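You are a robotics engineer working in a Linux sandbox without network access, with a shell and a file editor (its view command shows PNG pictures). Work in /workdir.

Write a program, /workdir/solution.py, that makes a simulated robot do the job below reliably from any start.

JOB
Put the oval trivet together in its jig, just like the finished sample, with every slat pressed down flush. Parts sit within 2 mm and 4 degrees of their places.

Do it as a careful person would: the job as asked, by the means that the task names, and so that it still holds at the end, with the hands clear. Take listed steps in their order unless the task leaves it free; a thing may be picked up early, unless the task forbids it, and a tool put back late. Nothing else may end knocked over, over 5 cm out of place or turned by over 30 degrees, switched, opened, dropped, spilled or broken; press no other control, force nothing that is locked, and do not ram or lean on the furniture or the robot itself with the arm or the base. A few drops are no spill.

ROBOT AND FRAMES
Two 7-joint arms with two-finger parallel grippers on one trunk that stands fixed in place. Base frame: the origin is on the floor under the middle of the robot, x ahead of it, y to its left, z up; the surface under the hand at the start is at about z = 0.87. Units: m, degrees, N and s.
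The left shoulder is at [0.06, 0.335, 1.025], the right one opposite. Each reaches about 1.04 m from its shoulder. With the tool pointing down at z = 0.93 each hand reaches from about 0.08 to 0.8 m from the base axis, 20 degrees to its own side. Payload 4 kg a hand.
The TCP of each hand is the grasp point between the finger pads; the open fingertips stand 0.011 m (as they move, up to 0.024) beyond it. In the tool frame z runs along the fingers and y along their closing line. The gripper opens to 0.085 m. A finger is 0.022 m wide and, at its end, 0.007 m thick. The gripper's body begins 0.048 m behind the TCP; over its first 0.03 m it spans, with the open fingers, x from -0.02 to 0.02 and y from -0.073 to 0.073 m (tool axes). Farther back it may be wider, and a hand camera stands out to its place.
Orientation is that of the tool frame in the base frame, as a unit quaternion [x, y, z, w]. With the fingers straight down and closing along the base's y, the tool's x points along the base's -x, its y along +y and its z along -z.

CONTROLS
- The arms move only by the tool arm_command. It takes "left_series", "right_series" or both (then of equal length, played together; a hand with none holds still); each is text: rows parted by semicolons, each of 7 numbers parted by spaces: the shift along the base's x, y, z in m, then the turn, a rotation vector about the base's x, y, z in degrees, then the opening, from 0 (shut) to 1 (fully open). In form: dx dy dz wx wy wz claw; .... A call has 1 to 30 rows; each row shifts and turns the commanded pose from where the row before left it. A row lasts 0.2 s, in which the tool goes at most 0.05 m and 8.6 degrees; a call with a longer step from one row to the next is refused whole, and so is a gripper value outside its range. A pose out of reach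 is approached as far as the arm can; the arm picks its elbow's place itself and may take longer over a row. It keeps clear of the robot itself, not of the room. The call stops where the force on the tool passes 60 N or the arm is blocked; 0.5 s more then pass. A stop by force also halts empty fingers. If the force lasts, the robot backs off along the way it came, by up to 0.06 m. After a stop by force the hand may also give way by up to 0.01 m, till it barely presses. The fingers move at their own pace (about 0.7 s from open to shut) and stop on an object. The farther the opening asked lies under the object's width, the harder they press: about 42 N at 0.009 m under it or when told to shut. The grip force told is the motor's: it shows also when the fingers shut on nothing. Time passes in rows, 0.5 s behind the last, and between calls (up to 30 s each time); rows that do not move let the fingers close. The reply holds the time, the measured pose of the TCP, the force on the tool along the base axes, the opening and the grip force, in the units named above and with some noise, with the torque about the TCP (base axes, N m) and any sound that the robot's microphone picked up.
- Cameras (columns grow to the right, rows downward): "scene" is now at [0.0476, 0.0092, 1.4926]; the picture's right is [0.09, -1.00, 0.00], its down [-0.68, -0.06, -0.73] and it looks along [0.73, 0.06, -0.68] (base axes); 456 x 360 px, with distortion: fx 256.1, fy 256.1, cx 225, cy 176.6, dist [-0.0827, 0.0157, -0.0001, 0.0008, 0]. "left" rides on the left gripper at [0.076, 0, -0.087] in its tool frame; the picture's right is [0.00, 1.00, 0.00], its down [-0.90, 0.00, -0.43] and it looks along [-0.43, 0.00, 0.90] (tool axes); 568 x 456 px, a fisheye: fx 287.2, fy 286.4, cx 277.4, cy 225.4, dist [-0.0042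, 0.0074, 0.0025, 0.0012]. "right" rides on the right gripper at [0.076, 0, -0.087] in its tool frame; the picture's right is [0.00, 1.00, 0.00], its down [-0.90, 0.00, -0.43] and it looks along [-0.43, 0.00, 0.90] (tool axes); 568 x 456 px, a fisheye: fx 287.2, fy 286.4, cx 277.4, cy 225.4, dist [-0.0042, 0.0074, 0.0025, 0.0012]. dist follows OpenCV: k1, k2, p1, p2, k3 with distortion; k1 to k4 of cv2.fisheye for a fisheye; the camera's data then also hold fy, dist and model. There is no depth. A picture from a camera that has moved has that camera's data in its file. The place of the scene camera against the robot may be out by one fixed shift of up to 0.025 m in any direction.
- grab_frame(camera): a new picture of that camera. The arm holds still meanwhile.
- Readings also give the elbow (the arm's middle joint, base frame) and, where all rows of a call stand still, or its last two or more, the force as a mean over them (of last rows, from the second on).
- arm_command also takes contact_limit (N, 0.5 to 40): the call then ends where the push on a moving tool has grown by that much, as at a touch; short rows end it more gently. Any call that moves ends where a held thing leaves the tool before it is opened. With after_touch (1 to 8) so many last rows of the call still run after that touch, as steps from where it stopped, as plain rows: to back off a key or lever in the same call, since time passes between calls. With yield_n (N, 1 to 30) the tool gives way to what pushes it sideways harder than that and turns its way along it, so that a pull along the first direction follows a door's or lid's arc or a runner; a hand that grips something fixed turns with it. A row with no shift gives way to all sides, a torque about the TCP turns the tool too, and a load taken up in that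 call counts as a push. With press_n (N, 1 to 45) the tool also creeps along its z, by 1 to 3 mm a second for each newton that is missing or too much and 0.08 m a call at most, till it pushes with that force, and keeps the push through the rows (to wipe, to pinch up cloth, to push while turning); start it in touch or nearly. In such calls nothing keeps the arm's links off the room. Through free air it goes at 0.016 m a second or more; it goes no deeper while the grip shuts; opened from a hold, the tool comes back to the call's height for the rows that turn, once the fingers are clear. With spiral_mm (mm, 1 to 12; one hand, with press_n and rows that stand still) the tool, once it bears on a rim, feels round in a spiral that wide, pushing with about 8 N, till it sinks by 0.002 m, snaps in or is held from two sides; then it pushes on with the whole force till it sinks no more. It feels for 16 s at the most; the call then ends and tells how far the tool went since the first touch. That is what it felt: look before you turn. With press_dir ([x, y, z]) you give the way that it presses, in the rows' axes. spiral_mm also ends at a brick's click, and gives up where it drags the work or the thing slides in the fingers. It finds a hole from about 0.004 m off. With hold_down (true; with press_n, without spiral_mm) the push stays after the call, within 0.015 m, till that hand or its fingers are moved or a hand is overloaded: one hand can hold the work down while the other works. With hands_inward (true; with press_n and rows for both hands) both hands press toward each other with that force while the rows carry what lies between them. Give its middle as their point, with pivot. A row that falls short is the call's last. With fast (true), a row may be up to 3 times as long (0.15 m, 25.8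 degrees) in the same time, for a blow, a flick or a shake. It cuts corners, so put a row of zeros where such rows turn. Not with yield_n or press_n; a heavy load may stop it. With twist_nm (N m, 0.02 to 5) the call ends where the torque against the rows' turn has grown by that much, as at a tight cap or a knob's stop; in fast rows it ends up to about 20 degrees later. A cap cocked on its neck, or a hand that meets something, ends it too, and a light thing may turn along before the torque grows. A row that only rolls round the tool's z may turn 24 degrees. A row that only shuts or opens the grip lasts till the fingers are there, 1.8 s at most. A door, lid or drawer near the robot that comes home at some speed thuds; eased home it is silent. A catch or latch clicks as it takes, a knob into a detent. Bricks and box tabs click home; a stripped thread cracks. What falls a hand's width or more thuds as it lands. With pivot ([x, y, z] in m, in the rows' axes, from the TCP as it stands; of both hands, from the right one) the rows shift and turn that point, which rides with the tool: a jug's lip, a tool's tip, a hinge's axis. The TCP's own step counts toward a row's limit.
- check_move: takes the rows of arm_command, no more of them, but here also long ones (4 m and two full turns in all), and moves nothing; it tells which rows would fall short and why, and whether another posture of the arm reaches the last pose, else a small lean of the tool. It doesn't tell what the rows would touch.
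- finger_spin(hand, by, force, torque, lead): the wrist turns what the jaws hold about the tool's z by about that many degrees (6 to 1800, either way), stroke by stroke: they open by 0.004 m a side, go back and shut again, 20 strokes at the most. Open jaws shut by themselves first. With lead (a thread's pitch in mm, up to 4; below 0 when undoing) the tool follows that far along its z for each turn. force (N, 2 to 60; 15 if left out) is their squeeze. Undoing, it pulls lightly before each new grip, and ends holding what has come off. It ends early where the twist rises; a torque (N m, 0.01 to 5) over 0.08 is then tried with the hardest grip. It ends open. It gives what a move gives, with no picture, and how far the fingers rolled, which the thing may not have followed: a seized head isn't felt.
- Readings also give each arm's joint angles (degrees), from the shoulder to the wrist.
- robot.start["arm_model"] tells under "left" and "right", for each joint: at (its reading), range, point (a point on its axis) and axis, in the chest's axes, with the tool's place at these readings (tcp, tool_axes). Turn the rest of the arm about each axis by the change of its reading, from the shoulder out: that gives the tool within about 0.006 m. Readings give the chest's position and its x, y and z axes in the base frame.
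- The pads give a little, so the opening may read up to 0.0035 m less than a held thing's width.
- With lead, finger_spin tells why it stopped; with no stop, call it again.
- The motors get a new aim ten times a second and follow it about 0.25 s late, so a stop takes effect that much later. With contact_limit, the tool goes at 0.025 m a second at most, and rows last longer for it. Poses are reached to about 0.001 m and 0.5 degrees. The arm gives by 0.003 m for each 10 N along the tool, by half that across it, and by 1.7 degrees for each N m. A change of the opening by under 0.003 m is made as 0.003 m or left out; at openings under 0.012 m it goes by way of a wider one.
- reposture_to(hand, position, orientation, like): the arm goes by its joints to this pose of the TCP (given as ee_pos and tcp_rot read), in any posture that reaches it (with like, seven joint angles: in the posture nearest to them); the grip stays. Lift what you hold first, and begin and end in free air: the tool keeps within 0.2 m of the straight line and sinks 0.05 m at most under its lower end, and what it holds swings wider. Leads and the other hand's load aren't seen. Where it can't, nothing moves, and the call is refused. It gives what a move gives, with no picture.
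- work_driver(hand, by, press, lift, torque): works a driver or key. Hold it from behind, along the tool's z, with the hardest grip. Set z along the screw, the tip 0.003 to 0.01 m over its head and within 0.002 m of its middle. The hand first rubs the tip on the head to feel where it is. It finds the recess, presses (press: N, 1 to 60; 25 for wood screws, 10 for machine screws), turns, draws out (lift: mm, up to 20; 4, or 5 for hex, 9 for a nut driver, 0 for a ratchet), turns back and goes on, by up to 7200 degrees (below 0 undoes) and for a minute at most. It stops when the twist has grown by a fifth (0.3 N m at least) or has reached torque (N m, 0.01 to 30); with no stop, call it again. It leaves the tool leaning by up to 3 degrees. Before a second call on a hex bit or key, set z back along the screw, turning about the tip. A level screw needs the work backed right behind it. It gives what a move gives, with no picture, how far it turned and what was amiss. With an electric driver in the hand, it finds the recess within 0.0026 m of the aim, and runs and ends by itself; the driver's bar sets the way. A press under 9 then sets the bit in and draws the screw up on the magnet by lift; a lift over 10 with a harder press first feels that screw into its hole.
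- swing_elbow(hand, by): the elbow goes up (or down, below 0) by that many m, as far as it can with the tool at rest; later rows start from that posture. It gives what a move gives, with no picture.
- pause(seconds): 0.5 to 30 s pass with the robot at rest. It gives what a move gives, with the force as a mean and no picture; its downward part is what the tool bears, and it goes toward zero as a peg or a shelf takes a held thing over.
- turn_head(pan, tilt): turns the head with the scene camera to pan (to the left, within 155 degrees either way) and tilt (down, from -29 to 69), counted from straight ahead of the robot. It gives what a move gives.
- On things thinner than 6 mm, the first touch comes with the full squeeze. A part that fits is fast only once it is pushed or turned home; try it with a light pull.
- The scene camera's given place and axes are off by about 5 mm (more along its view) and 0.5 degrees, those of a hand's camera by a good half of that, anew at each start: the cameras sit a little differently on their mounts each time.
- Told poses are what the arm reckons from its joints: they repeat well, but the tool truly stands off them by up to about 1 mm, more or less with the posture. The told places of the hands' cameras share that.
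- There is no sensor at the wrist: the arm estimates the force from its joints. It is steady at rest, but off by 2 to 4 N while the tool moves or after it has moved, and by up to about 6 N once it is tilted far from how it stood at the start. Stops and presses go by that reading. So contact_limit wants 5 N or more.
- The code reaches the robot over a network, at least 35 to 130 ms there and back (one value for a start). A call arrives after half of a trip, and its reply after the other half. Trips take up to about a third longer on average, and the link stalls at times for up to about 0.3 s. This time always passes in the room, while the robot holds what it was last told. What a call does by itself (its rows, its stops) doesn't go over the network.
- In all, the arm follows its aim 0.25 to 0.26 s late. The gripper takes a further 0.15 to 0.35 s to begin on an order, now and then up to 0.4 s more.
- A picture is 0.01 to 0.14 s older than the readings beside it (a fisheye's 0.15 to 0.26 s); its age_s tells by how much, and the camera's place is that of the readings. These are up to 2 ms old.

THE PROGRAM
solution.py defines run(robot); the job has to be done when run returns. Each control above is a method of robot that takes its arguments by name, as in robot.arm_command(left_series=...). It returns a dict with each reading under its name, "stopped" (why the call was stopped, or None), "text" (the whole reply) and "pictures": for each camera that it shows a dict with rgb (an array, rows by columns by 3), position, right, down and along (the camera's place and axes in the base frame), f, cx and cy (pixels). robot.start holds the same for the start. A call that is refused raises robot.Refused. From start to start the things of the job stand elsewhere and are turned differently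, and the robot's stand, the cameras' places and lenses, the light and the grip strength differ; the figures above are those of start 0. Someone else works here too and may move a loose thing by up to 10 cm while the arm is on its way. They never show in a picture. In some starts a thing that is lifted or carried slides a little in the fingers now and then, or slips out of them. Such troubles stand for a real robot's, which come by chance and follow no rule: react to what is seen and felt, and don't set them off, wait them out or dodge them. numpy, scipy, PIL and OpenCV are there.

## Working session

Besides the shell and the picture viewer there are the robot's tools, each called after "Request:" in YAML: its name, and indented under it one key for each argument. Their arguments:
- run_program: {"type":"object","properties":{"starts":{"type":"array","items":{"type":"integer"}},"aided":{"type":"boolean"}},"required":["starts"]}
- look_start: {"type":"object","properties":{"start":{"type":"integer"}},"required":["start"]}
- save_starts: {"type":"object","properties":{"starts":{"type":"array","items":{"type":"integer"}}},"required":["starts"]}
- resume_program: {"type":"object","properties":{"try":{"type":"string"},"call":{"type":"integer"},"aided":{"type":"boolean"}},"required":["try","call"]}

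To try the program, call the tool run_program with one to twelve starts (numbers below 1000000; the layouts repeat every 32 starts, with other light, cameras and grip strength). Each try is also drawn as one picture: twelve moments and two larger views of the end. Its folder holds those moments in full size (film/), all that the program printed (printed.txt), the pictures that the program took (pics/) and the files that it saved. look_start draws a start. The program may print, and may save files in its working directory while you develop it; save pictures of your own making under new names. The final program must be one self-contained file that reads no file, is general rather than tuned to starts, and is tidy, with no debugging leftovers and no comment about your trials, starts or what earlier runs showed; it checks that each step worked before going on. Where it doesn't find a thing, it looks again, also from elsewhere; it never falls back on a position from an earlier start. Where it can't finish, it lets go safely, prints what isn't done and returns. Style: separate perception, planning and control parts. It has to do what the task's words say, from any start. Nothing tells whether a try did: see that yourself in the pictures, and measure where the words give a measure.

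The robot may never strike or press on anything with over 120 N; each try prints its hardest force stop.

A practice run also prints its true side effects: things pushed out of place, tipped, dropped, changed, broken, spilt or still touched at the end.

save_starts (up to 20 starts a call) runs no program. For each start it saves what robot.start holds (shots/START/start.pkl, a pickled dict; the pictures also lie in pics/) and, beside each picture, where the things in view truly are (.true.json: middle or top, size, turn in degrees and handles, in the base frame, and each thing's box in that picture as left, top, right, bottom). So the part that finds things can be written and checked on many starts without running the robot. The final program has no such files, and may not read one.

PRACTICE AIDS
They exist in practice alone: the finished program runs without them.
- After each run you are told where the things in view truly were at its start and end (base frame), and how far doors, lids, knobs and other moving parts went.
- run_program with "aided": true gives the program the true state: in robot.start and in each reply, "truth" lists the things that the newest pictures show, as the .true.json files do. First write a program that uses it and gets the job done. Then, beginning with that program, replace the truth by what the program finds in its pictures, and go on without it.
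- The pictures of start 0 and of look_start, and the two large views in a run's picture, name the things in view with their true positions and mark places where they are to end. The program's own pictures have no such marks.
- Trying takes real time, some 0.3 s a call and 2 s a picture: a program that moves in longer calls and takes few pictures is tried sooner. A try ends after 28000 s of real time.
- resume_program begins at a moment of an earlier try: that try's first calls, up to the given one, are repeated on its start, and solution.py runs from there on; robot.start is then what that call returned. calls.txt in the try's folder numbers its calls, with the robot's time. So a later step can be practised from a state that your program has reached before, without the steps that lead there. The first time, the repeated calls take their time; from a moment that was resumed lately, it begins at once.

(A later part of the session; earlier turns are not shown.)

```bash
cd /workdir && ls -la . src dev && cat build.sh && cat src/_head.py src/a_geometry.py src/b_parts.py
```

```text
.:
total 76
drwxr-xr-x  9 agent agent  4096 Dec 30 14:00 .
drwxr-xr-x 22 root  root   4096 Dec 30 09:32 ..
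-rwxr-xr-x  1 agent agent   275 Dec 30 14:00 build.sh
drwxr-xr-x  2 agent agent  4096 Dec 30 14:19 dev
drwxr-xr-x  2 agent agent  4096 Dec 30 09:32 pics
drwxr-xr-x  7 agent agent  4096 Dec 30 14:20 runs
drwxr-xr-x 18 agent agent  4096 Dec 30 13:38 shots
-rw-r--r--  1 agent agent 29666 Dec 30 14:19 solution.py
drwxr-xr-x  2 agent agent  4096 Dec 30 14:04 src
drwxr-xr-x  3 agent agent  4096 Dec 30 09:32 start0
drwxr-xr-x  2 agent agent  4096 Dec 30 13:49 v

dev:
total 92
drwxr-xr-x 2 agent agent  4096 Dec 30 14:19 .
drwxr-xr-x 9 agent agent  4096 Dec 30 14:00 ..
-rw-r--r-- 1 agent agent  1643 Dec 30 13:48 base.py
-rw-r--r-- 1 agent agent  1643 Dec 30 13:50 cam.py
-rw-r--r-- 1 agent agent 26053 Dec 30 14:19 lib.py
-rw-r--r-- 1 agent agent   491 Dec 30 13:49 mont.py
-rw-r--r-- 1 agent agent   597 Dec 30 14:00 t1.py
-rw-r--r-- 1 agent agent  2286 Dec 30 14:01 t2.py
-rw-r--r-- 1 agent agent  1939 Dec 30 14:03 t3.py
-rw-r--r-- 1 agent agent  1265 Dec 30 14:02 t4.py
-rw-r--r-- 1 agent agent   948 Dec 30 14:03 t5.py
-rw-r--r-- 1 agent agent  1204 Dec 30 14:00 viz.py
-rw-r--r-- 1 agent agent  3611 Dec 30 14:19 x.py
-rw-r--r-- 1 agent agent  4731 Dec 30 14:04 x1.py
-rw-r--r-- 1 agent agent   942 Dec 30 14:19 x2.py
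-rw-r--r-- 1 agent agent  2669 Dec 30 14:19 xhead.py

src:
total 44
drwxr-xr-x 2 agent agent 4096 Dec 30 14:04 .
drwxr-xr-x 9 agent agent 4096 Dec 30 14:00 ..
-rw-r--r-- 1 agent agent  226 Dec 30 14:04 _head.py
-rw-r--r-- 1 agent agent 2501 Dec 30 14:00 a_geometry.py
-rw-r--r-- 1 agent agent 7004 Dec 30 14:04 b_parts.py
-rw-r--r-- 1 agent agent 8108 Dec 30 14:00 c_fitting.py
-rw-r--r-- 1 agent agent 1137 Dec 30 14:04 d_finding.py
-rw-r--r-- 1 agent agent 3590 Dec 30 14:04 e_planning.py
-rw-r--r-- 1 agent agent 3475 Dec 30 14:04 f_arm.py
#!/bin/bash
# usage: build.sh [extra files...]   -> solution.py (and dev/lib.py without extras)
cd /workdir
{ cat src/_head.py; for f in src/[a-z]_*.py; do echo; echo; cat $f; done; } > dev/lib.py
{ cat dev/lib.py; for f in "$@"; do echo; echo; cat $f; done; } > solution.py
"""Puts the oval trivet together in its jig."""

from itertools import product
from typing import NamedTuple

import cv2
import numpy as np
from scipy.optimize import least_squares
from scipy.spatial.transform import Rotation
# ======================================================================
# Geometry
# ======================================================================

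MM = 1e-3
UP = np.array([0.0, 0.0, 1.0])


def rigid(rotation=None, shift=(0.0, 0.0, 0.0)):
    """A pose as a 4 x 4 matrix."""
    pose = np.eye(4)
    if rotation is not None:
        pose[:3, :3] = rotation
    pose[:3, 3] = shift
    return pose


def moved(x=0.0, y=0.0, z=0.0):
    return rigid(None, (x, y, z))


def turned(axis, degrees):
    return rigid(Rotation.from_euler(axis, degrees, degrees=True).as_matrix())


def inverse(pose):
    return rigid(pose[:3, :3].T, -pose[:3, :3].T @ pose[:3, 3])


def carry(pose, points):
    return np.asarray(points) @ pose[:3, :3].T + pose[:3, 3]


def from_vector(vector):
    """The pose of a shift (m) followed by a rotation vector (rad)."""
    return rigid(Rotation.from_rotvec(vector[3:]).as_matrix(), vector[:3])


def to_vector(pose):
    return np.r_[pose[:3, 3], Rotation.from_matrix(pose[:3, :3]).as_rotvec()]


def spread(millimetres, degrees):
    """Six standard deviations of a pose, in m and rad."""
    return np.r_[np.broadcast_to(millimetres, 3) * MM, np.radians(np.broadcast_to(degrees, 3))]


def heading(pose):
    """The direction of a pose's x axis on the table, in degrees."""
    return float(np.degrees(np.arctan2(pose[1, 0], pose[0, 0])))


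def wrap(degrees, period=360.0):
    return (degrees + period / 2) % period - period / 2


def unit(vectors):
    return vectors / np.maximum(np.linalg.norm(vectors, axis=-1, keepdims=True), 1e-12)


def corners(box):
    return np.array(list(product(*np.asarray(box).T)))


def hidden_by(boxes, eye, points):
    """Which points lie behind one of the upright boxes, as seen from the eye."""
    ray = points - eye
    ray = np.where(np.abs(ray) < 1e-9, 1e-9, ray)[:, None, :]
    low, high = (boxes[:, 0] - eye) / ray, (boxes[:, 1] - eye) / ray
    enter = np.minimum(low, high).max(axis=2)
    leave = np.maximum(low, high).min(axis=2)
    return ((enter < leave) & (enter < 1.0) & (leave > 0.0)).any(axis=1)


def grown(boxes, margin):
    return boxes + np.array([-1.0, 1.0])[:, None] * np.reshape(margin, (-1, 1, 1))


def distance_to(boxes, points):
    """Each point's distance from the nearest of the boxes, below zero inside."""
    out = np.maximum(boxes[:, 0] - points[:, None], points[:, None] - boxes[:, 1])
    return (np.linalg.norm(np.maximum(out, 0), axis=2) + np.minimum(out.max(axis=2), 0)).min(axis=1)
# ======================================================================
# The parts: drawings of the slats, the jig and the gripper
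# ======================================================================

TABLE_Z = 0.870
BOARD_Z = 0.879
RIB_HEIGHT = 6 * MM
PLATE_Z = 0.890
PLATE_SIZE = (220 * MM, 286 * MM, 20 * MM)
POCKET = dict(side_gap=0.5 * MM, end_gap=0.85 * MM, side=5 * MM, end=6.2 * MM, reach=10 * MM,
              height=10.5 * MM, radius=2.4 * MM, plate_radius=0.8 * MM)
PITCH = 34 * MM
WIDTH = 12 * MM
HEIGHT = 24 * MM
NOTCH = 12.9 * MM
CHAMFER = 1.5 * MM


class Shape:
    """A solid made of boxes, with sample points along its edges.

    Each sample has a tangent, the normals and widths of the two faces that meet in it, and
    the radius to which its edge is rounded.
    """

    def __init__(self):
        self.boxes = np.zeros((0, 2, 3))
        self.rounding = np.zeros(0)
        self.samples = np.zeros((0, 15))

    points = property(lambda self: self.samples[:, 0:3])
    tangents = property(lambda self: self.samples[:, 3:6])
    normals = property(lambda self: self.samples[:, 6:12].reshape(-1, 2, 3))
    widths = property(lambda self: self.samples[:, 12:14])
    radii = property(lambda self: self.samples[:, 14])

    def add_box(self, low, high, radius=0.0):
        self.boxes = np.concatenate([self.boxes, [np.sort([low, high], axis=0)]])
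        self.rounding = np.append(self.rounding, radius)

    def add_edge(self, start, end, normals, widths, spacing, radius=0.0):
        start, end = np.array(start, float), np.array(end, float)
        count = max(1, int(round(np.linalg.norm(end - start) / spacing)))
        points = start + (np.arange(count)[:, None] + 0.5) / count * (end - start)
        rest = np.r_[unit(end - start), np.ravel(normals), widths, radius]
        self.samples = np.vstack([self.samples, np.hstack([points, np.tile(rest, (count, 1))])])

    def add_rounded_block(self, low, high, radius, spacing):
        """A block with rounded edges that stands on something: only its top edges are sampled."""
        self.add_box(low, high, radius)
        core = grown(self.boxes[-1:], -radius)[0]
        for across, side in product((0, 1), (0, 1)):
            start, end = core[0].copy(), core[1].copy()
            start[across] = end[across] = core[side, across]
            start[2] = end[2]
            outward = np.eye(3)[across] * (2 * side - 1)
            self.add_edge(start, end, [UP, outward], [1.0, 1.0], spacing, radius)


class Kind:
    """One kind of slat. In its own frame x runs along it and z is up in the finished trivet."""

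    def __init__(self, name, length, notches, upper, tint):
        self.name, self.length, self.upper, self.tint = name, length, upper, np.array(tint)
        self.notches = PITCH * (np.arange(notches) - (notches - 1) / 2)
        cuts = (self.notches[:, None] + [-NOTCH / 2, NOTCH / 2]).ravel()
        self.teeth = np.r_[-length / 2, cuts, length / 2].reshape(-1, 2)
        self.shape = self._draw()

    def _draw(self):
        shape, half = Shape(), self.length / 2
        tip = -HEIGHT / 2 if self.upper else HEIGHT / 2
        lip = tip - np.sign(tip) * CHAMFER
        shape.add_box([-half, -WIDTH / 2, -tip], [half, WIDTH / 2, 0.0])
        outline = [(-half, 0.0, -tip)]
        for start, end in self.teeth:
            first, last = start + CHAMFER * (start > -half), end - CHAMFER * (end < half)
            shape.add_box([start, -WIDTH / 2, -tip], [end, WIDTH / 2, lip])
            shape.add_box([first, -WIDTH / 2, -tip], [last, WIDTH / 2, tip])
            outline += [(start, 0.0, 0.0), (start, 0.0, tip), (end, 0.0, tip), (end, 0.0, 0.0)]
        outline = np.array(outline[:1] + outline[2:-1] + [(half, 0.0, -tip)])
        sides = np.roll(outline, -1, axis=0) - outline
        lengths = np.linalg.norm(sides, axis=1)
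        outward = unit(np.cross(sides, [0.0, np.sign(tip), 0.0]))
        across = np.array([0.0, WIDTH / 2, 0.0])
        for k, corner in enumerate(outline):
            at_mouth = corner[2] == tip and abs(corner[0]) < half
            middle = np.r_[corner[:2], lip] if at_mouth else corner
            shape.add_edge(middle - 0.75 * across, middle + 0.75 * across, [outward[k - 1], outward[k]],
                           [lengths[k - 1], lengths[k]], 2 * MM)
            inset = CHAMFER * unit(sides[k])
            for side in (-across, across):
                shape.add_edge(corner + side + inset, corner + side + sides[k] - inset,
                               [outward[k], unit(side)], [WIDTH, HEIGHT / 2], 3 * MM)
        return shape


SHORT_MAPLE = Kind("short maple", 176 * MM, 5, False, (1, 1, 1))
LONG_MAPLE = Kind("long maple", 244 * MM, 7, False, (1, 1, 1))
PURPLEHEART = Kind("purpleheart", 262 * MM, 7, False, (1, 1, 1))
SHORT_WALNUT = Kind("short walnut", 104 * MM, 3, True, (1, 1, 1))
CHERRY = Kind("cherry", 168 * MM, 5, True, (1, 1, 1))
LONG_WALNUT = Kind("long walnut", 184 * MM, 5, True, (1, 1, 1))
PADAUK = Kind("padauk", 190 * MM, 5, True, (1, 1, 1))
LOWER_ROW = (SHORT_MAPLE, LONG_MAPLE, PURPLEHEART, LONG_MAPLE, SHORT_MAPLE)
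UPPER_ROW = (SHORT_WALNUT, CHERRY, LONG_WALNUT, PADAUK, LONG_WALNUT, CHERRY, SHORT_WALNUT)


def draw_jig(pocket):
    """The jig: its origin is the middle of the plate's top, its lower slats run along y."""
    shape = Shape()
    half = np.array(PLATE_SIZE) * [0.5, 0.5, 1.0]
    shape.add_rounded_block(-half, half * [1, 1, 0], pocket["plate_radius"], 6 * MM)
    inner = WIDTH / 2 + pocket["side_gap"]
    outer = inner + pocket["side"]
    for (row, kind), end in product(enumerate(LOWER_ROW), (-1, 1)):
        x = (row - 2) * PITCH
        mouth, stop = kind.length / 2 - pocket["reach"], kind.length / 2 + pocket["end_gap"]
        back = stop + pocket["end"]
        for x0, x1, y0 in ((-outer, outer, stop), (-outer, -inner, mouth), (inner, outer, mouth)):
            shape.add_rounded_block([x + x0, end * y0, 0.0], [x + x1, end * back, pocket["height"]],
                                    pocket["radius"], 2 * MM)
    return shape


JIG = draw_jig(POCKET)

FULL_OPENING = 85 * MM
FINGER_WIDTH = 22 * MM


def fingertip(opening):
    """How far the fingertips stand beyond the TCP."""
    return 24 * MM - 13 * MM * (max(opening - 10 * MM, 0.0) / (75 * MM)) ** 2


def gripper_hulls(opening):
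    """Corner points, in the tool frame, of convex solids that together cover the gripper."""
    tip, pad = fingertip(opening) / MM, opening / 2 / MM
    outlines = [(11, [(pad, tip), (pad + 7, tip), (pad + 15, tip - 14), (pad + 15, tip - 40), (pad, tip - 40)]),
                (14, [(pad + 2, tip - 37), (pad + 30, tip - 37), (75, -72), (70, -90), (30, -90)]),
                (19, [(pad + 1, tip - 42), (pad + 14, tip - 42), (22, -85), (6, -85)]),
                (37, [(0, -66), (22, -66), (40, -80), (40, -95), (0, -95)])]
    return [np.array([(end * half, side * y, z) for y, z in outline for end in (-1, 1)]) * MM
            for (half, outline), side in product(outlines, (-1, 1))]
```

```bash
cd /workdir && cat src/c_fitting.py src/d_finding.py
```

```text
# ======================================================================
# Perception: pictures, and drawings fitted to their edges
# ======================================================================

class Picture:
    """A picture with its lens, the camera's pose and a mask of the pixels that show the room."""

    def __init__(self, data):
        self.image = cv2.GaussianBlur(np.asarray(data["rgb"], np.float32), (0, 0), 0.6)
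        self.focal = np.array([data["f"], data.get("fy", data["f"])], float)
        self.centre = np.array([data["cx"], data["cy"]], float)
        self.dist = np.r_[data.get("dist", []), np.zeros(5)]
        self.fisheye = data.get("model") == "fisheye"
        axes = Rotation.from_matrix(np.column_stack([data["right"], data["down"], data["along"]]))
        self.told = rigid(axes.as_matrix(), data["position"])
        self.pose = self.told
        self.clear = np.zeros(self.image.shape[:2], np.uint8)
        self.clear[4:-4, 4:-4] = 1
        if self.fisheye:
            disc = np.zeros_like(self.clear)
            self.clear &= cv2.circle(disc, tuple(int(v) for v in self.centre), int(0.98 * self.focal[0]), 1, -1)

    def pixels(self, local):
        """Where points given in the camera's frame show."""
        k, flat, depth = self.dist, local[..., :2], local[..., 2:]
        if self.fisheye:
            radius = np.linalg.norm(flat, axis=-1, keepdims=True) + 1e-12
            angle = np.minimum(np.arctan2(radius, depth), 1.6)
            square = angle ** 2
            bent = flat / radius * angle * (1 + square * (k[0] + square * (k[1] + square * (k[2] + square * k[3]))))
        else:
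            flat = np.clip(flat / np.maximum(depth, 1e-3), -1.5, 1.5)
            square = (flat ** 2).sum(axis=-1, keepdims=True)
            bent = (flat * (1 + square * (k[0] + square * (k[1] + square * k[4])) + 2 * flat @ k[[3, 2], None])
                    + square * k[[3, 2]])
        return bent * self.focal + self.centre

    def project(self, points):
        return self.pixels(carry(inverse(self.pose), points))

    def shows(self, pixels):
        column = np.clip(np.rint(pixels[..., 0]).astype(int), 0, self.clear.shape[1] - 1)
        row = np.clip(np.rint(pixels[..., 1]).astype(int), 0, self.clear.shape[0] - 1)
        return self.clear[row, column] > 0

    def colours(self, pixels):
        """The colours at an array of pixels with two leading axes."""
        return cv2.remap(self.image, pixels.astype(np.float32), None, cv2.INTER_LINEAR,
                         borderMode=cv2.BORDER_REPLICATE)

    def mask_gripper(self, mount, opening, margin):
        covered = np.zeros_like(self.clear)
        for hull in gripper_hulls(opening):
            dense = np.concatenate([hull, ((hull[:, None] + hull) / 2).reshape(-1, 3)])
            outline = cv2.convexHull(np.rint(self.pixels(carry(inverse(mount), dense))).astype(np.int32))
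            cv2.fillConvexPoly(covered, outline, 1)
        self.clear[cv2.dilate(covered, np.ones((2 * margin + 1,) * 2, np.uint8)) > 0] = 0


class Outline:
    """Those edge samples of a shape that a picture should show clearly."""

    def __init__(self, shape, pose, picture, others=()):
        self.picture = picture
        to_camera = inverse(picture.pose) @ pose
        eye = inverse(to_camera)[:3, 3]
        sight = eye - shape.points
        reach = np.linalg.norm(sight, axis=1)
        facing = np.einsum("nfk,nk->nf", shape.normals, sight) / reach[:, None]
        sideways = unit(np.cross(shape.tangents, sight))
        sideways *= np.sign(np.einsum("nfk,nk->n", shape.normals, sideways))[:, None]
        points = shape.points + shape.radii[:, None] * sideways
        slant = np.maximum(np.linalg.norm(np.cross(shape.tangents, sight), axis=1) / reach, 1e-6)
        face_pixels = facing * shape.widths * (picture.focal[0] / reach / slant)[:, None]
        crowded = ((face_pixels > 0.7) & (face_pixels < 2.8)).any(axis=1)
        fronts = (facing > 0).sum(axis=1)
        keep = np.where(shape.radii > 0, fronts == 1, fronts > 0) & ~crowded & (slant > 0.3)
        keep &= picture.shows(picture.pixels(carry(to_camera, points)))
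        index = np.flatnonzero(keep)
        index = index[~hidden_by(grown(shape.boxes, -0.15 * MM - 0.35 * shape.rounding), eye, points[index])]
        for other, other_pose in others:
            into = inverse(other_pose) @ pose
            lifted = points[index] + 1.5 * MM * unit(sight[index])
            index = index[~hidden_by(grown(other.boxes, 0.3 * MM), carry(into, eye), carry(into, lifted))]
        self.index, self.points, self.tangents = index, points[index], shape.tangents[index]

    def measure(self, pose, search):
        """Looks up to `search` pixels to either side of each sample for the picture's edge.

        Gives how far off it lies (pixels), its contrast, and how a small change of the pose
        would move the sample toward it.
        """
        picture, step = self.picture, 0.5
        to_camera = inverse(picture.pose) @ pose
        nudged = self.points + np.vstack([np.zeros(3), 1e-5 * np.eye(3)])[:, None]
        at = picture.pixels(carry(to_camera, nudged))
        slopes = (at[1:] - at[0]) / 1e-5
        along = unit(np.einsum("knp,nk->np", slopes, self.tangents))
        normal = along[:, ::-1] * [1, -1]
        gradient = np.einsum("knp,np->nk", slopes, normal)
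        offsets = np.arange(-search - 3 * step, search + 3.1 * step, step)
        line = at[0][:, None] + offsets[:, None] * normal[:, None]
        profile = sum(picture.colours(line + slide * along[:, None]) for slide in (-1.2, 0.0, 1.2)) / 3
        change = np.linalg.norm(profile[:, 4:] - profile[:, :-4], axis=2)
        change /= np.linalg.norm(profile, axis=2).mean(axis=1, keepdims=True) + 25.0
        before, middle, after = change[:, :-2], change[:, 1:-1], change[:, 2:]
        offsets = offsets[3:-3]
        peaks = np.where((middle >= before) & (middle > after), middle, 0.0)
        best = np.argmax(np.sqrt(peaks) * np.exp(-0.5 * (offsets / (0.8 * search)) ** 2), axis=1)
        pick = np.arange(len(best)), best
        bend = np.minimum(before[pick] - 2 * middle[pick] + after[pick], -1e-9)
        miss = offsets[best] + step * np.clip(0.5 * (before[pick] - after[pick]) / bend, -0.5, 0.5)
        return miss, peaks[pick], np.hstack([gradient, np.cross(self.points, gradient)])


class Fit(NamedTuple):
    pose: np.ndarray
    information: np.ndarray
    support: float
    samples: int


def fit_shape(shape, pose, pictures, prior, others=(), searches=(5, 4, 3, 2, 2), prior_pose=None):
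    """Moves a shape till its edges lie on the pictures' edges.

    `prior` holds the six standard deviations of the pose, in the shape's own axes. `support` is
    the share of the expected edge samples that were found within a pixel.
    """
    prior_pose = pose if prior_pose is None else prior_pose
    stiffness = np.diag(prior ** -2.0)
    information, support, count, outlines = np.zeros((6, 6)), 0.0, 0, None
    for turn, search in enumerate(searches):
        if turn % 2 == 0:
            outlines = [Outline(shape, pose, picture, others) for picture in pictures]
        measured = [outline.measure(pose, search) for outline in outlines if len(outline.index)]
        if not measured:
            return Fit(pose, np.zeros((6, 6)), 0.0, 0)
        miss, contrast, jacobian = (np.concatenate(part) for part in zip(*measured))
        trust = np.clip((contrast - 0.025) / 0.1, 0.0, 1.0)
        drift, change = to_vector(inverse(prior_pose) @ pose), np.zeros(6)
        for scale in np.array([0.6, 0.35, 0.2, 0.2]) * search:
            weight = trust / (1 + ((miss - jacobian @ change) / scale) ** 2) / 0.6 ** 2
            information = jacobian.T @ (weight[:, None] * jacobian)
            change = np.linalg.solve(information + stiffness, jacobian.T @ (weight * miss) - stiffness @ drift)
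        pose = pose @ from_vector(change)
        support = float(np.mean((np.abs(miss - jacobian @ change) < 1.0) & (contrast > 0.045)))
        count = len(miss)
    return Fit(pose, information, support, count)
def calibrate(pictures, jig, mount, known_jig):
    """The camera's true mount, and the arm's offset or else the jig's pose, from views of the jig."""
    seen = []
    for picture in pictures:
        fit = fit_shape(JIG, jig, [picture], spread(6, 1.5), searches=(14, 12, 8, 6, 4, 3, 2, 2))
        if fit.support > 0.7 and fit.samples > 100:
            seen.append((picture.tool, inverse(picture.pose) @ fit.pose))
    def misses(x):
        out = [to_vector(inverse(jig @ from_vector(x[6:])) @ tool @ from_vector(x[:6]) @ mount @ view) / spread(0.25, (0.12, 0.12, 0.06))
               for tool, view in seen]
        return np.concatenate(out + [x[:6] / spread(3, 0.4), x[6:] / spread((20, 20, 0.8), (0.1, 0.1, 10))])
    x = least_squares(misses, np.zeros(12), x_scale=1e-3, loss="soft_l1", f_scale=2.0).x
    found = jig @ from_vector(x[6:])
    if not known_jig:
        jig = moved(found[0, 3], found[1, 3], PLATE_Z) @ turned("z", heading(found))
    print('calib', len(seen), pv(from_vector(x[:6])), pv(jig @ inverse(found)), pv(found), np.abs(misses(x)).max())
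    return from_vector(x[:6]) @ mount, jig @ inverse(found), jig
```

```bash
cd /workdir && cat src/e_planning.py src/f_arm.py dev/xhead.py dev/x2.py dev/viz.py
```

```text
# ======================================================================
# Planning: reach, paths and grasps
# ======================================================================

FINGERS_DOWN = turned("x", 180)


def told_tool(state, hand):
    return rigid(Rotation.from_quat(state[f"{hand}_tcp_rot"]).as_matrix(), state[f"{hand}_ee_pos"])


def nominal_mount(state, hand):
    """The hand camera's pose in the tool frame, as far as the robot knows it."""
    return moved(76 * MM, 0.0, -87 * MM) @ turned("z", 90) @ turned("x", -25.5)


def tool_pose(position, bearing, lean=0.0):
    """Fingers down with the camera on the side of `bearing`, then tipped toward it by `lean`."""
    return moved(*position) @ turned("z", bearing) @ FINGERS_DOWN @ turned("y", lean)


class Reach:
    """What one arm can reach with its elbow up, and how its tool has to turn on the way."""

    def __init__(self, state, hand):
        model = state["arm_model"][hand]
        points = np.array(model["point"])
        self.side = 1.0 if hand == "left" else -1.0
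        self.shoulder = np.array(state["chest position"]) + points[1] @ np.array(state["chest axes"])
        self.upper_arm = np.linalg.norm(points[3] - points[1])
        self.forearm = np.linalg.norm(points[5] - points[3])
        self.hand_length = np.linalg.norm(model["tcp"] - points[5])

    def bearing(self, pose):
        """The side that the camera is on, unwrapped so that the wrist's stop is never crossed."""
        closing = np.degrees(np.arctan2(pose[1, 1], pose[0, 1]))
        return self.side * 5.0 + wrap(closing + 90.0 - self.side * 5.0 + self.side * 15.0) - self.side * 15.0

    def slack(self, pose):
        """How far (m) the pose lies inside the arm's comfortable reach."""
        span = pose[:3, 3] - self.hand_length * pose[:3, 2] - self.shoulder
        distance, ahead = np.linalg.norm(span), unit(span)
        stretch = 0.984 * (self.upper_arm + self.forearm) - distance
        along = (distance ** 2 + self.upper_arm ** 2 - self.forearm ** 2) / (2 * distance)
        elbow = along * ahead + np.sqrt(max(self.upper_arm ** 2 - along ** 2, 0.0)) * unit(UP - ahead[2] * ahead)
        bend = np.degrees(np.arccos(np.clip(unit(span - elbow) @ pose[:3, 2], -1, 1)))
        twist = abs(self.bearing(pose) - np.degrees(np.arctan2(span[1], span[0])))
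        return min(stretch, distance - 0.3, (112.0 - bend) * 2 * MM, (155.0 - twist) * 2 * MM)

    def path(self, start, end, step, turn=7.0):
        """Poses along the straight way from one pose to another, easing in and out."""
        swing = self.bearing(end) - self.bearing(start)
        tip = Rotation.from_matrix(start[:3, :3].T @ (turned("z", -swing) @ end)[:3, :3]).as_rotvec()
        way = end[:3, 3] - start[:3, 3]
        rows = max(np.linalg.norm(way) / step, (abs(swing) + np.degrees(np.linalg.norm(tip))) / turn)
        weights = np.ones(max(1, int(np.ceil(rows))))
        if len(weights) > 2 and step > 10 * MM:
            weights = np.r_[0.5, weights[1:], 0.5]
        return [rigid((turned("z", share * swing) @ start)[:3, :3] @ Rotation.from_rotvec(share * tip).as_matrix(),
                      start[:3, 3] + share * way) for share in np.cumsum(weights) / weights.sum()]


def grip_pose(offset, top, depth, lean):
    """The tool in a slat's frame: the fingers' lowest edge lies `depth` under `top`, at x = `offset`."""
    pose = tool_pose((0.0, 0.0, 0.0), 0.0, lean)
    lowest = carry(pose, [-np.sign(lean) * FINGER_WIDTH / 2, 0.0, fingertip(WIDTH)])
    return moved(*(np.array([offset, 0.0, top - depth]) - lowest)) @ pose
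# ======================================================================
# Control: one arm
# ======================================================================

class Arm:
    """Moves one hand and takes its pictures. All poses are in the room's (corrected) frame."""

    def __init__(self, link, hand):
        self.link, self.hand = link, hand
        self.reach = Reach(link.state, hand)
        self.base = np.eye(4)
        self.mount = nominal_mount(link.state, hand)
        self.told_mount = self.mount
        self.margin = 12
        self.claw = self.opening / FULL_OPENING

    def reading(self, name):
        return self.link.state[f"{self.hand}_{name}"]

    opening = property(lambda self: float(self.reading("opening")))
    force = property(lambda self: np.array(self.reading("ft_force"), float))

    @property
    def pose(self):
        return self.base @ told_tool(self.link.state, self.hand)

    def play(self, poses, opening=None, rest=0, **options):
        """Goes through the poses, one row each; gives why the robot stopped early, if it did."""
        if opening is not None:
            self.claw = opening / FULL_OPENING
        rows, last = [], self.pose
        for pose in list(poses):
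            turn = Rotation.from_matrix(pose[:3, :3] @ last[:3, :3].T).as_rotvec(degrees=True)
            rows.append(np.r_[(pose[:3, 3] - last[:3, 3]) @ self.base[:3, :3], turn @ self.base[:3, :3]])
            last = pose
        rows += [np.zeros(6)] * rest
        claw = min(max(self.claw, 0.0), 1.0)
        for first in range(0, len(rows), 30):
            text = "; ".join(" ".join(f"{v:.5f}" for v in (*row, claw)) for row in rows[first:first + 30])
            stopped = self.link.call("arm_command", **{f"{self.hand}_series": text}, **options)
            if stopped:
                return stopped
        return None

    def follow(self, waypoints, opening=None, step=35 * MM, rest=2, **options):
        poses, last = [], self.pose
        for waypoint in waypoints:
            poses += self.reach.path(last, waypoint, step)
            last = waypoint
        return self.play(poses, opening, rest, **options)

    def shift(self, vector, step=20 * MM, rest=2, **options):
        return self.follow([moved(*vector) @ self.pose], step=step, rest=rest, **options)

    def settle(self, target, within=0.4 * MM, tries=3):
        """Works off what joint friction has left between the tool and the target."""
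        for _ in range(tries):
            error = to_vector(inverse(target) @ self.pose)
            if np.linalg.norm(error[:3]) + 0.08 * np.linalg.norm(error[3:]) < within:
                break
            self.follow([target])

    def set_opening(self, opening):
        return self.play([], opening, rest=3)

    def look(self):
        data = self.link.robot.grab_frame(camera=self.hand)["pictures"][self.hand]
        picture = Picture(data)
        picture.tool = rigid(picture.told[:3, :3] @ self.told_mount[:3, :3].T, self.reading("ee_pos"))
        picture.pose = self.base @ picture.tool @ self.mount
        picture.mask_gripper(self.mount, self.opening, self.margin)
        return picture


class Link:
    """The robot and its newest readings."""

    def __init__(self, robot):
        self.robot, self.state = robot, dict(robot.start)

    def call(self, control, **arguments):
        reply = getattr(self.robot, control)(**arguments)
        self.state.update(reply)
        return reply.get("stopped")
import pickle
np.set_printoptions(precision=2,suppress=True,linewidth=170)
def pv(T): v=to_vector(T); return np.r_[v[:3]*1000,np.degrees(v[3:])]
LOG=[]
def run(robot):
    link=Link(robot); L,R=Arm(link,'left'),Arm(link,'right')
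    kinds={k.name:k for k in LOWER_ROW+UPPER_ROW}
    slats=[[kinds[t['name'][:-12]],moved(*t['centre'])@turned('z',t['yaw']),None] for t in robot.start['truth'] if 'slat' in t['name']]
    jig=moved(0.66,0.05,PLATE_Z)
    def look(a,tag):
        p=a.look(); LOG.append((tag,a.hand,p.image.astype(np.uint8),p.pose,a.opening,a.mount)); return p
    def st(a,tag,s=None): print('   ',tag,a.pose[:3,3]*1000,'F',a.force,'op %.1f'%(a.opening*1000),s or '')
    park={a:tool_pose((0.42,a.reach.side*0.42,1.08),-a.reach.side*70,10) for a in (L,R)}
    L.follow([park[L]])
    for a in (R,L):
        s=a.reach.side; P=[]
        for (dx,dy,z),b,le in (((-0.04,0.08,0.98),-90,25),((-0.06,0.1,0.97),-90,45),((-0.06,0.06,0.98),-135,0),((-0.06,0.04,1.0),0,25),((-0.08,0.04,0.97),0,0),((-0.04,0.0,0.98),45,25)):
            T=tool_pose((0.66+dx,0.05+s*dy,z),s*b,le); a.follow([T],FULL_OPENING); P.append(look(a,'cal')); print(a.hand,'%.3f'%a.reach.slack(T),pv(inverse(T)@a.pose),a.reading('joint angles'))
        a.mount,a.base,jig=calibrate(P,jig,a.mount,a is L); a.margin=4
        a.follow([park[a]])
    def others(s): return [(JIG,jig)]+[(o[0].shape,o[1]) for o in slats if o is not s]
    slots=[(LOWER_ROW[i],jig@moved((i-2)*PITCH,0,HEIGHT/2)@turned('z',-90)) for i in range(5)]+[(UPPER_ROW[i],jig@moved(0,(i-3)*PITCH,HEIGHT/2)) for i in (3,2,4,1,5,0,6)]
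    def pick(a,s,G):
        kind=s[0]
        a.follow([moved(0,0,0.04)@s[1]@G],30*MM); p=look(a,'hover')
        f=fit_shape(kind.shape,s[1],[p],spread((3,3,0.3),(0.3,0.2,2)),others(s)); s[1]=f.pose
        a.follow([moved(0,0,0.02)@s[1]@G,s[1]@G],step=15*MM); a.settle(s[1]@G,0.7*MM)
        T0=a.pose; a.set_opening(0); held=inverse(T0)@s[1]; z=a.pose[2,3]
        a.shift((0,0,0.05)); assert a.pose[2,3]>z+0.045; p=look(a,'lifted')
        f=fit_shape(kind.shape,a.pose@held,[p],spread((1,2,1),(1,1,1))); held=inverse(a.pose)@f.pose; print('  lifted',pv(G@held),'%.2f'%f.support,f.samples)
        return held
    def over(a,s,held,T):
        p=look(a,'over'); kind=s[0]
        f=fit_shape(kind.shape,p.pose@inverse(a.mount)@held,[p],spread((1,1,0.5),(1,0.3,1))); h2=a.mount@inverse(p.pose)@f.pose
        j=fit_shape(JIG,jig,[p],spread(0.7,0.1),others(s)[1:]+[(kind.shape,f.pose)])
        now=jig@inverse(j.pose)@f.pose
        print('  over: held',pv(inverse(held)@h2),'%.2f'%f.support,'jig',pv(inverse(jig)@j.pose),'%.2f'%j.support,'err',pv(inverse(T)@now))
        return now
    kind,goal=slots[2]; s=[s for s in slats if s[0] is kind][0]; a=L
    G=grip_pose(-24*MM,HEIGHT/2,15*MM,25); held=pick(a,s,G)
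    up=14*MM; T=moved(0,0,up)@goal
    a.follow([moved(0,0,0.015)@T@inverse(held)]); a.follow([T@inverse(held)],step=10*MM)
    R.follow([tool_pose((0.50,-0.17,1.0),45,55)]); 
    for dx,dy in ((0,0),(1,0),(2,0),(-1,0),(0,1),(0,-1),(0.5,0)):
        T=moved(0,0,up)@goal@moved(dx*MM,dy*MM,0); print('== offset',dx,dy)
        now=over(a,s,held,T); U=T@inverse(now)@a.pose; a.follow([U]); a.settle(U,0.3*MM,4); now=over(a,s,held,T)
        P0=a.pose; rel=inverse(P0)@now
        for k in range(9):
            a.shift((0,0,-0.002),step=2*MM); print('    ',pv(inverse(goal)@a.pose@rel),a.force,a.reading('ft_torque'))
            if a.force[2]>14: break
        look(R,'side'); over(a,s,held,goal)
        a.shift((0,0,0.025),step=5*MM); a.follow([P0]); a.follow([P0])
        pickle.dump(LOG,open('log.pkl','wb'))
import sys; sys.path.insert(0,'/workdir/dev')
from lib import *
import pickle
np.set_printoptions(precision=3,suppress=True,linewidth=170)
NOM = rigid(Rotation.from_euler('xyz',[-25.5,0,90],degrees=True).as_matrix(),(0.076,0,-0.087))
def show(pic, items, path=None, sc=2, crop=None, others=True):
    im=cv2.resize(np.clip(pic.image,0,255).astype(np.uint8)[...,::-1],None,fx=sc,fy=sc,interpolation=cv2.INTER_CUBIC)
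    cs,_=cv2.findContours(cv2.resize(pic.clear,None,fx=sc,fy=sc,interpolation=cv2.INTER_NEAREST),cv2.RETR_LIST,cv2.CHAIN_APPROX_SIMPLE)
    cv2.drawContours(im,cs,-1,(255,255,0),1)
    for k,(shape,pose) in enumerate(items):
        o=Outline(shape,pose,pic,[it for j,it in enumerate(items) if j!=k] if others else ())
        if not len(o.index): continue
        m,c,_=o.measure(pose,2)
        for (u,v),mi,ci in zip((pic.project(carry(pose,o.points))+0.5)*sc-0.5,m,c):
            cv2.circle(im,(int(u*16),int(v*16)),16 if sc<4 else 24,(0,255,0) if abs(mi)<1 and ci>0.045 else (0,0,255),-1,cv2.LINE_AA,4)
    if crop: x,y,w,h=crop; im=im[y*sc:(y+h)*sc,x*sc:(x+w)*sc]
    if path: cv2.imwrite(path,im)
    return im
def pv(T): v=to_vector(T); return np.r_[v[:3]*1000,np.degrees(v[3:])]
```

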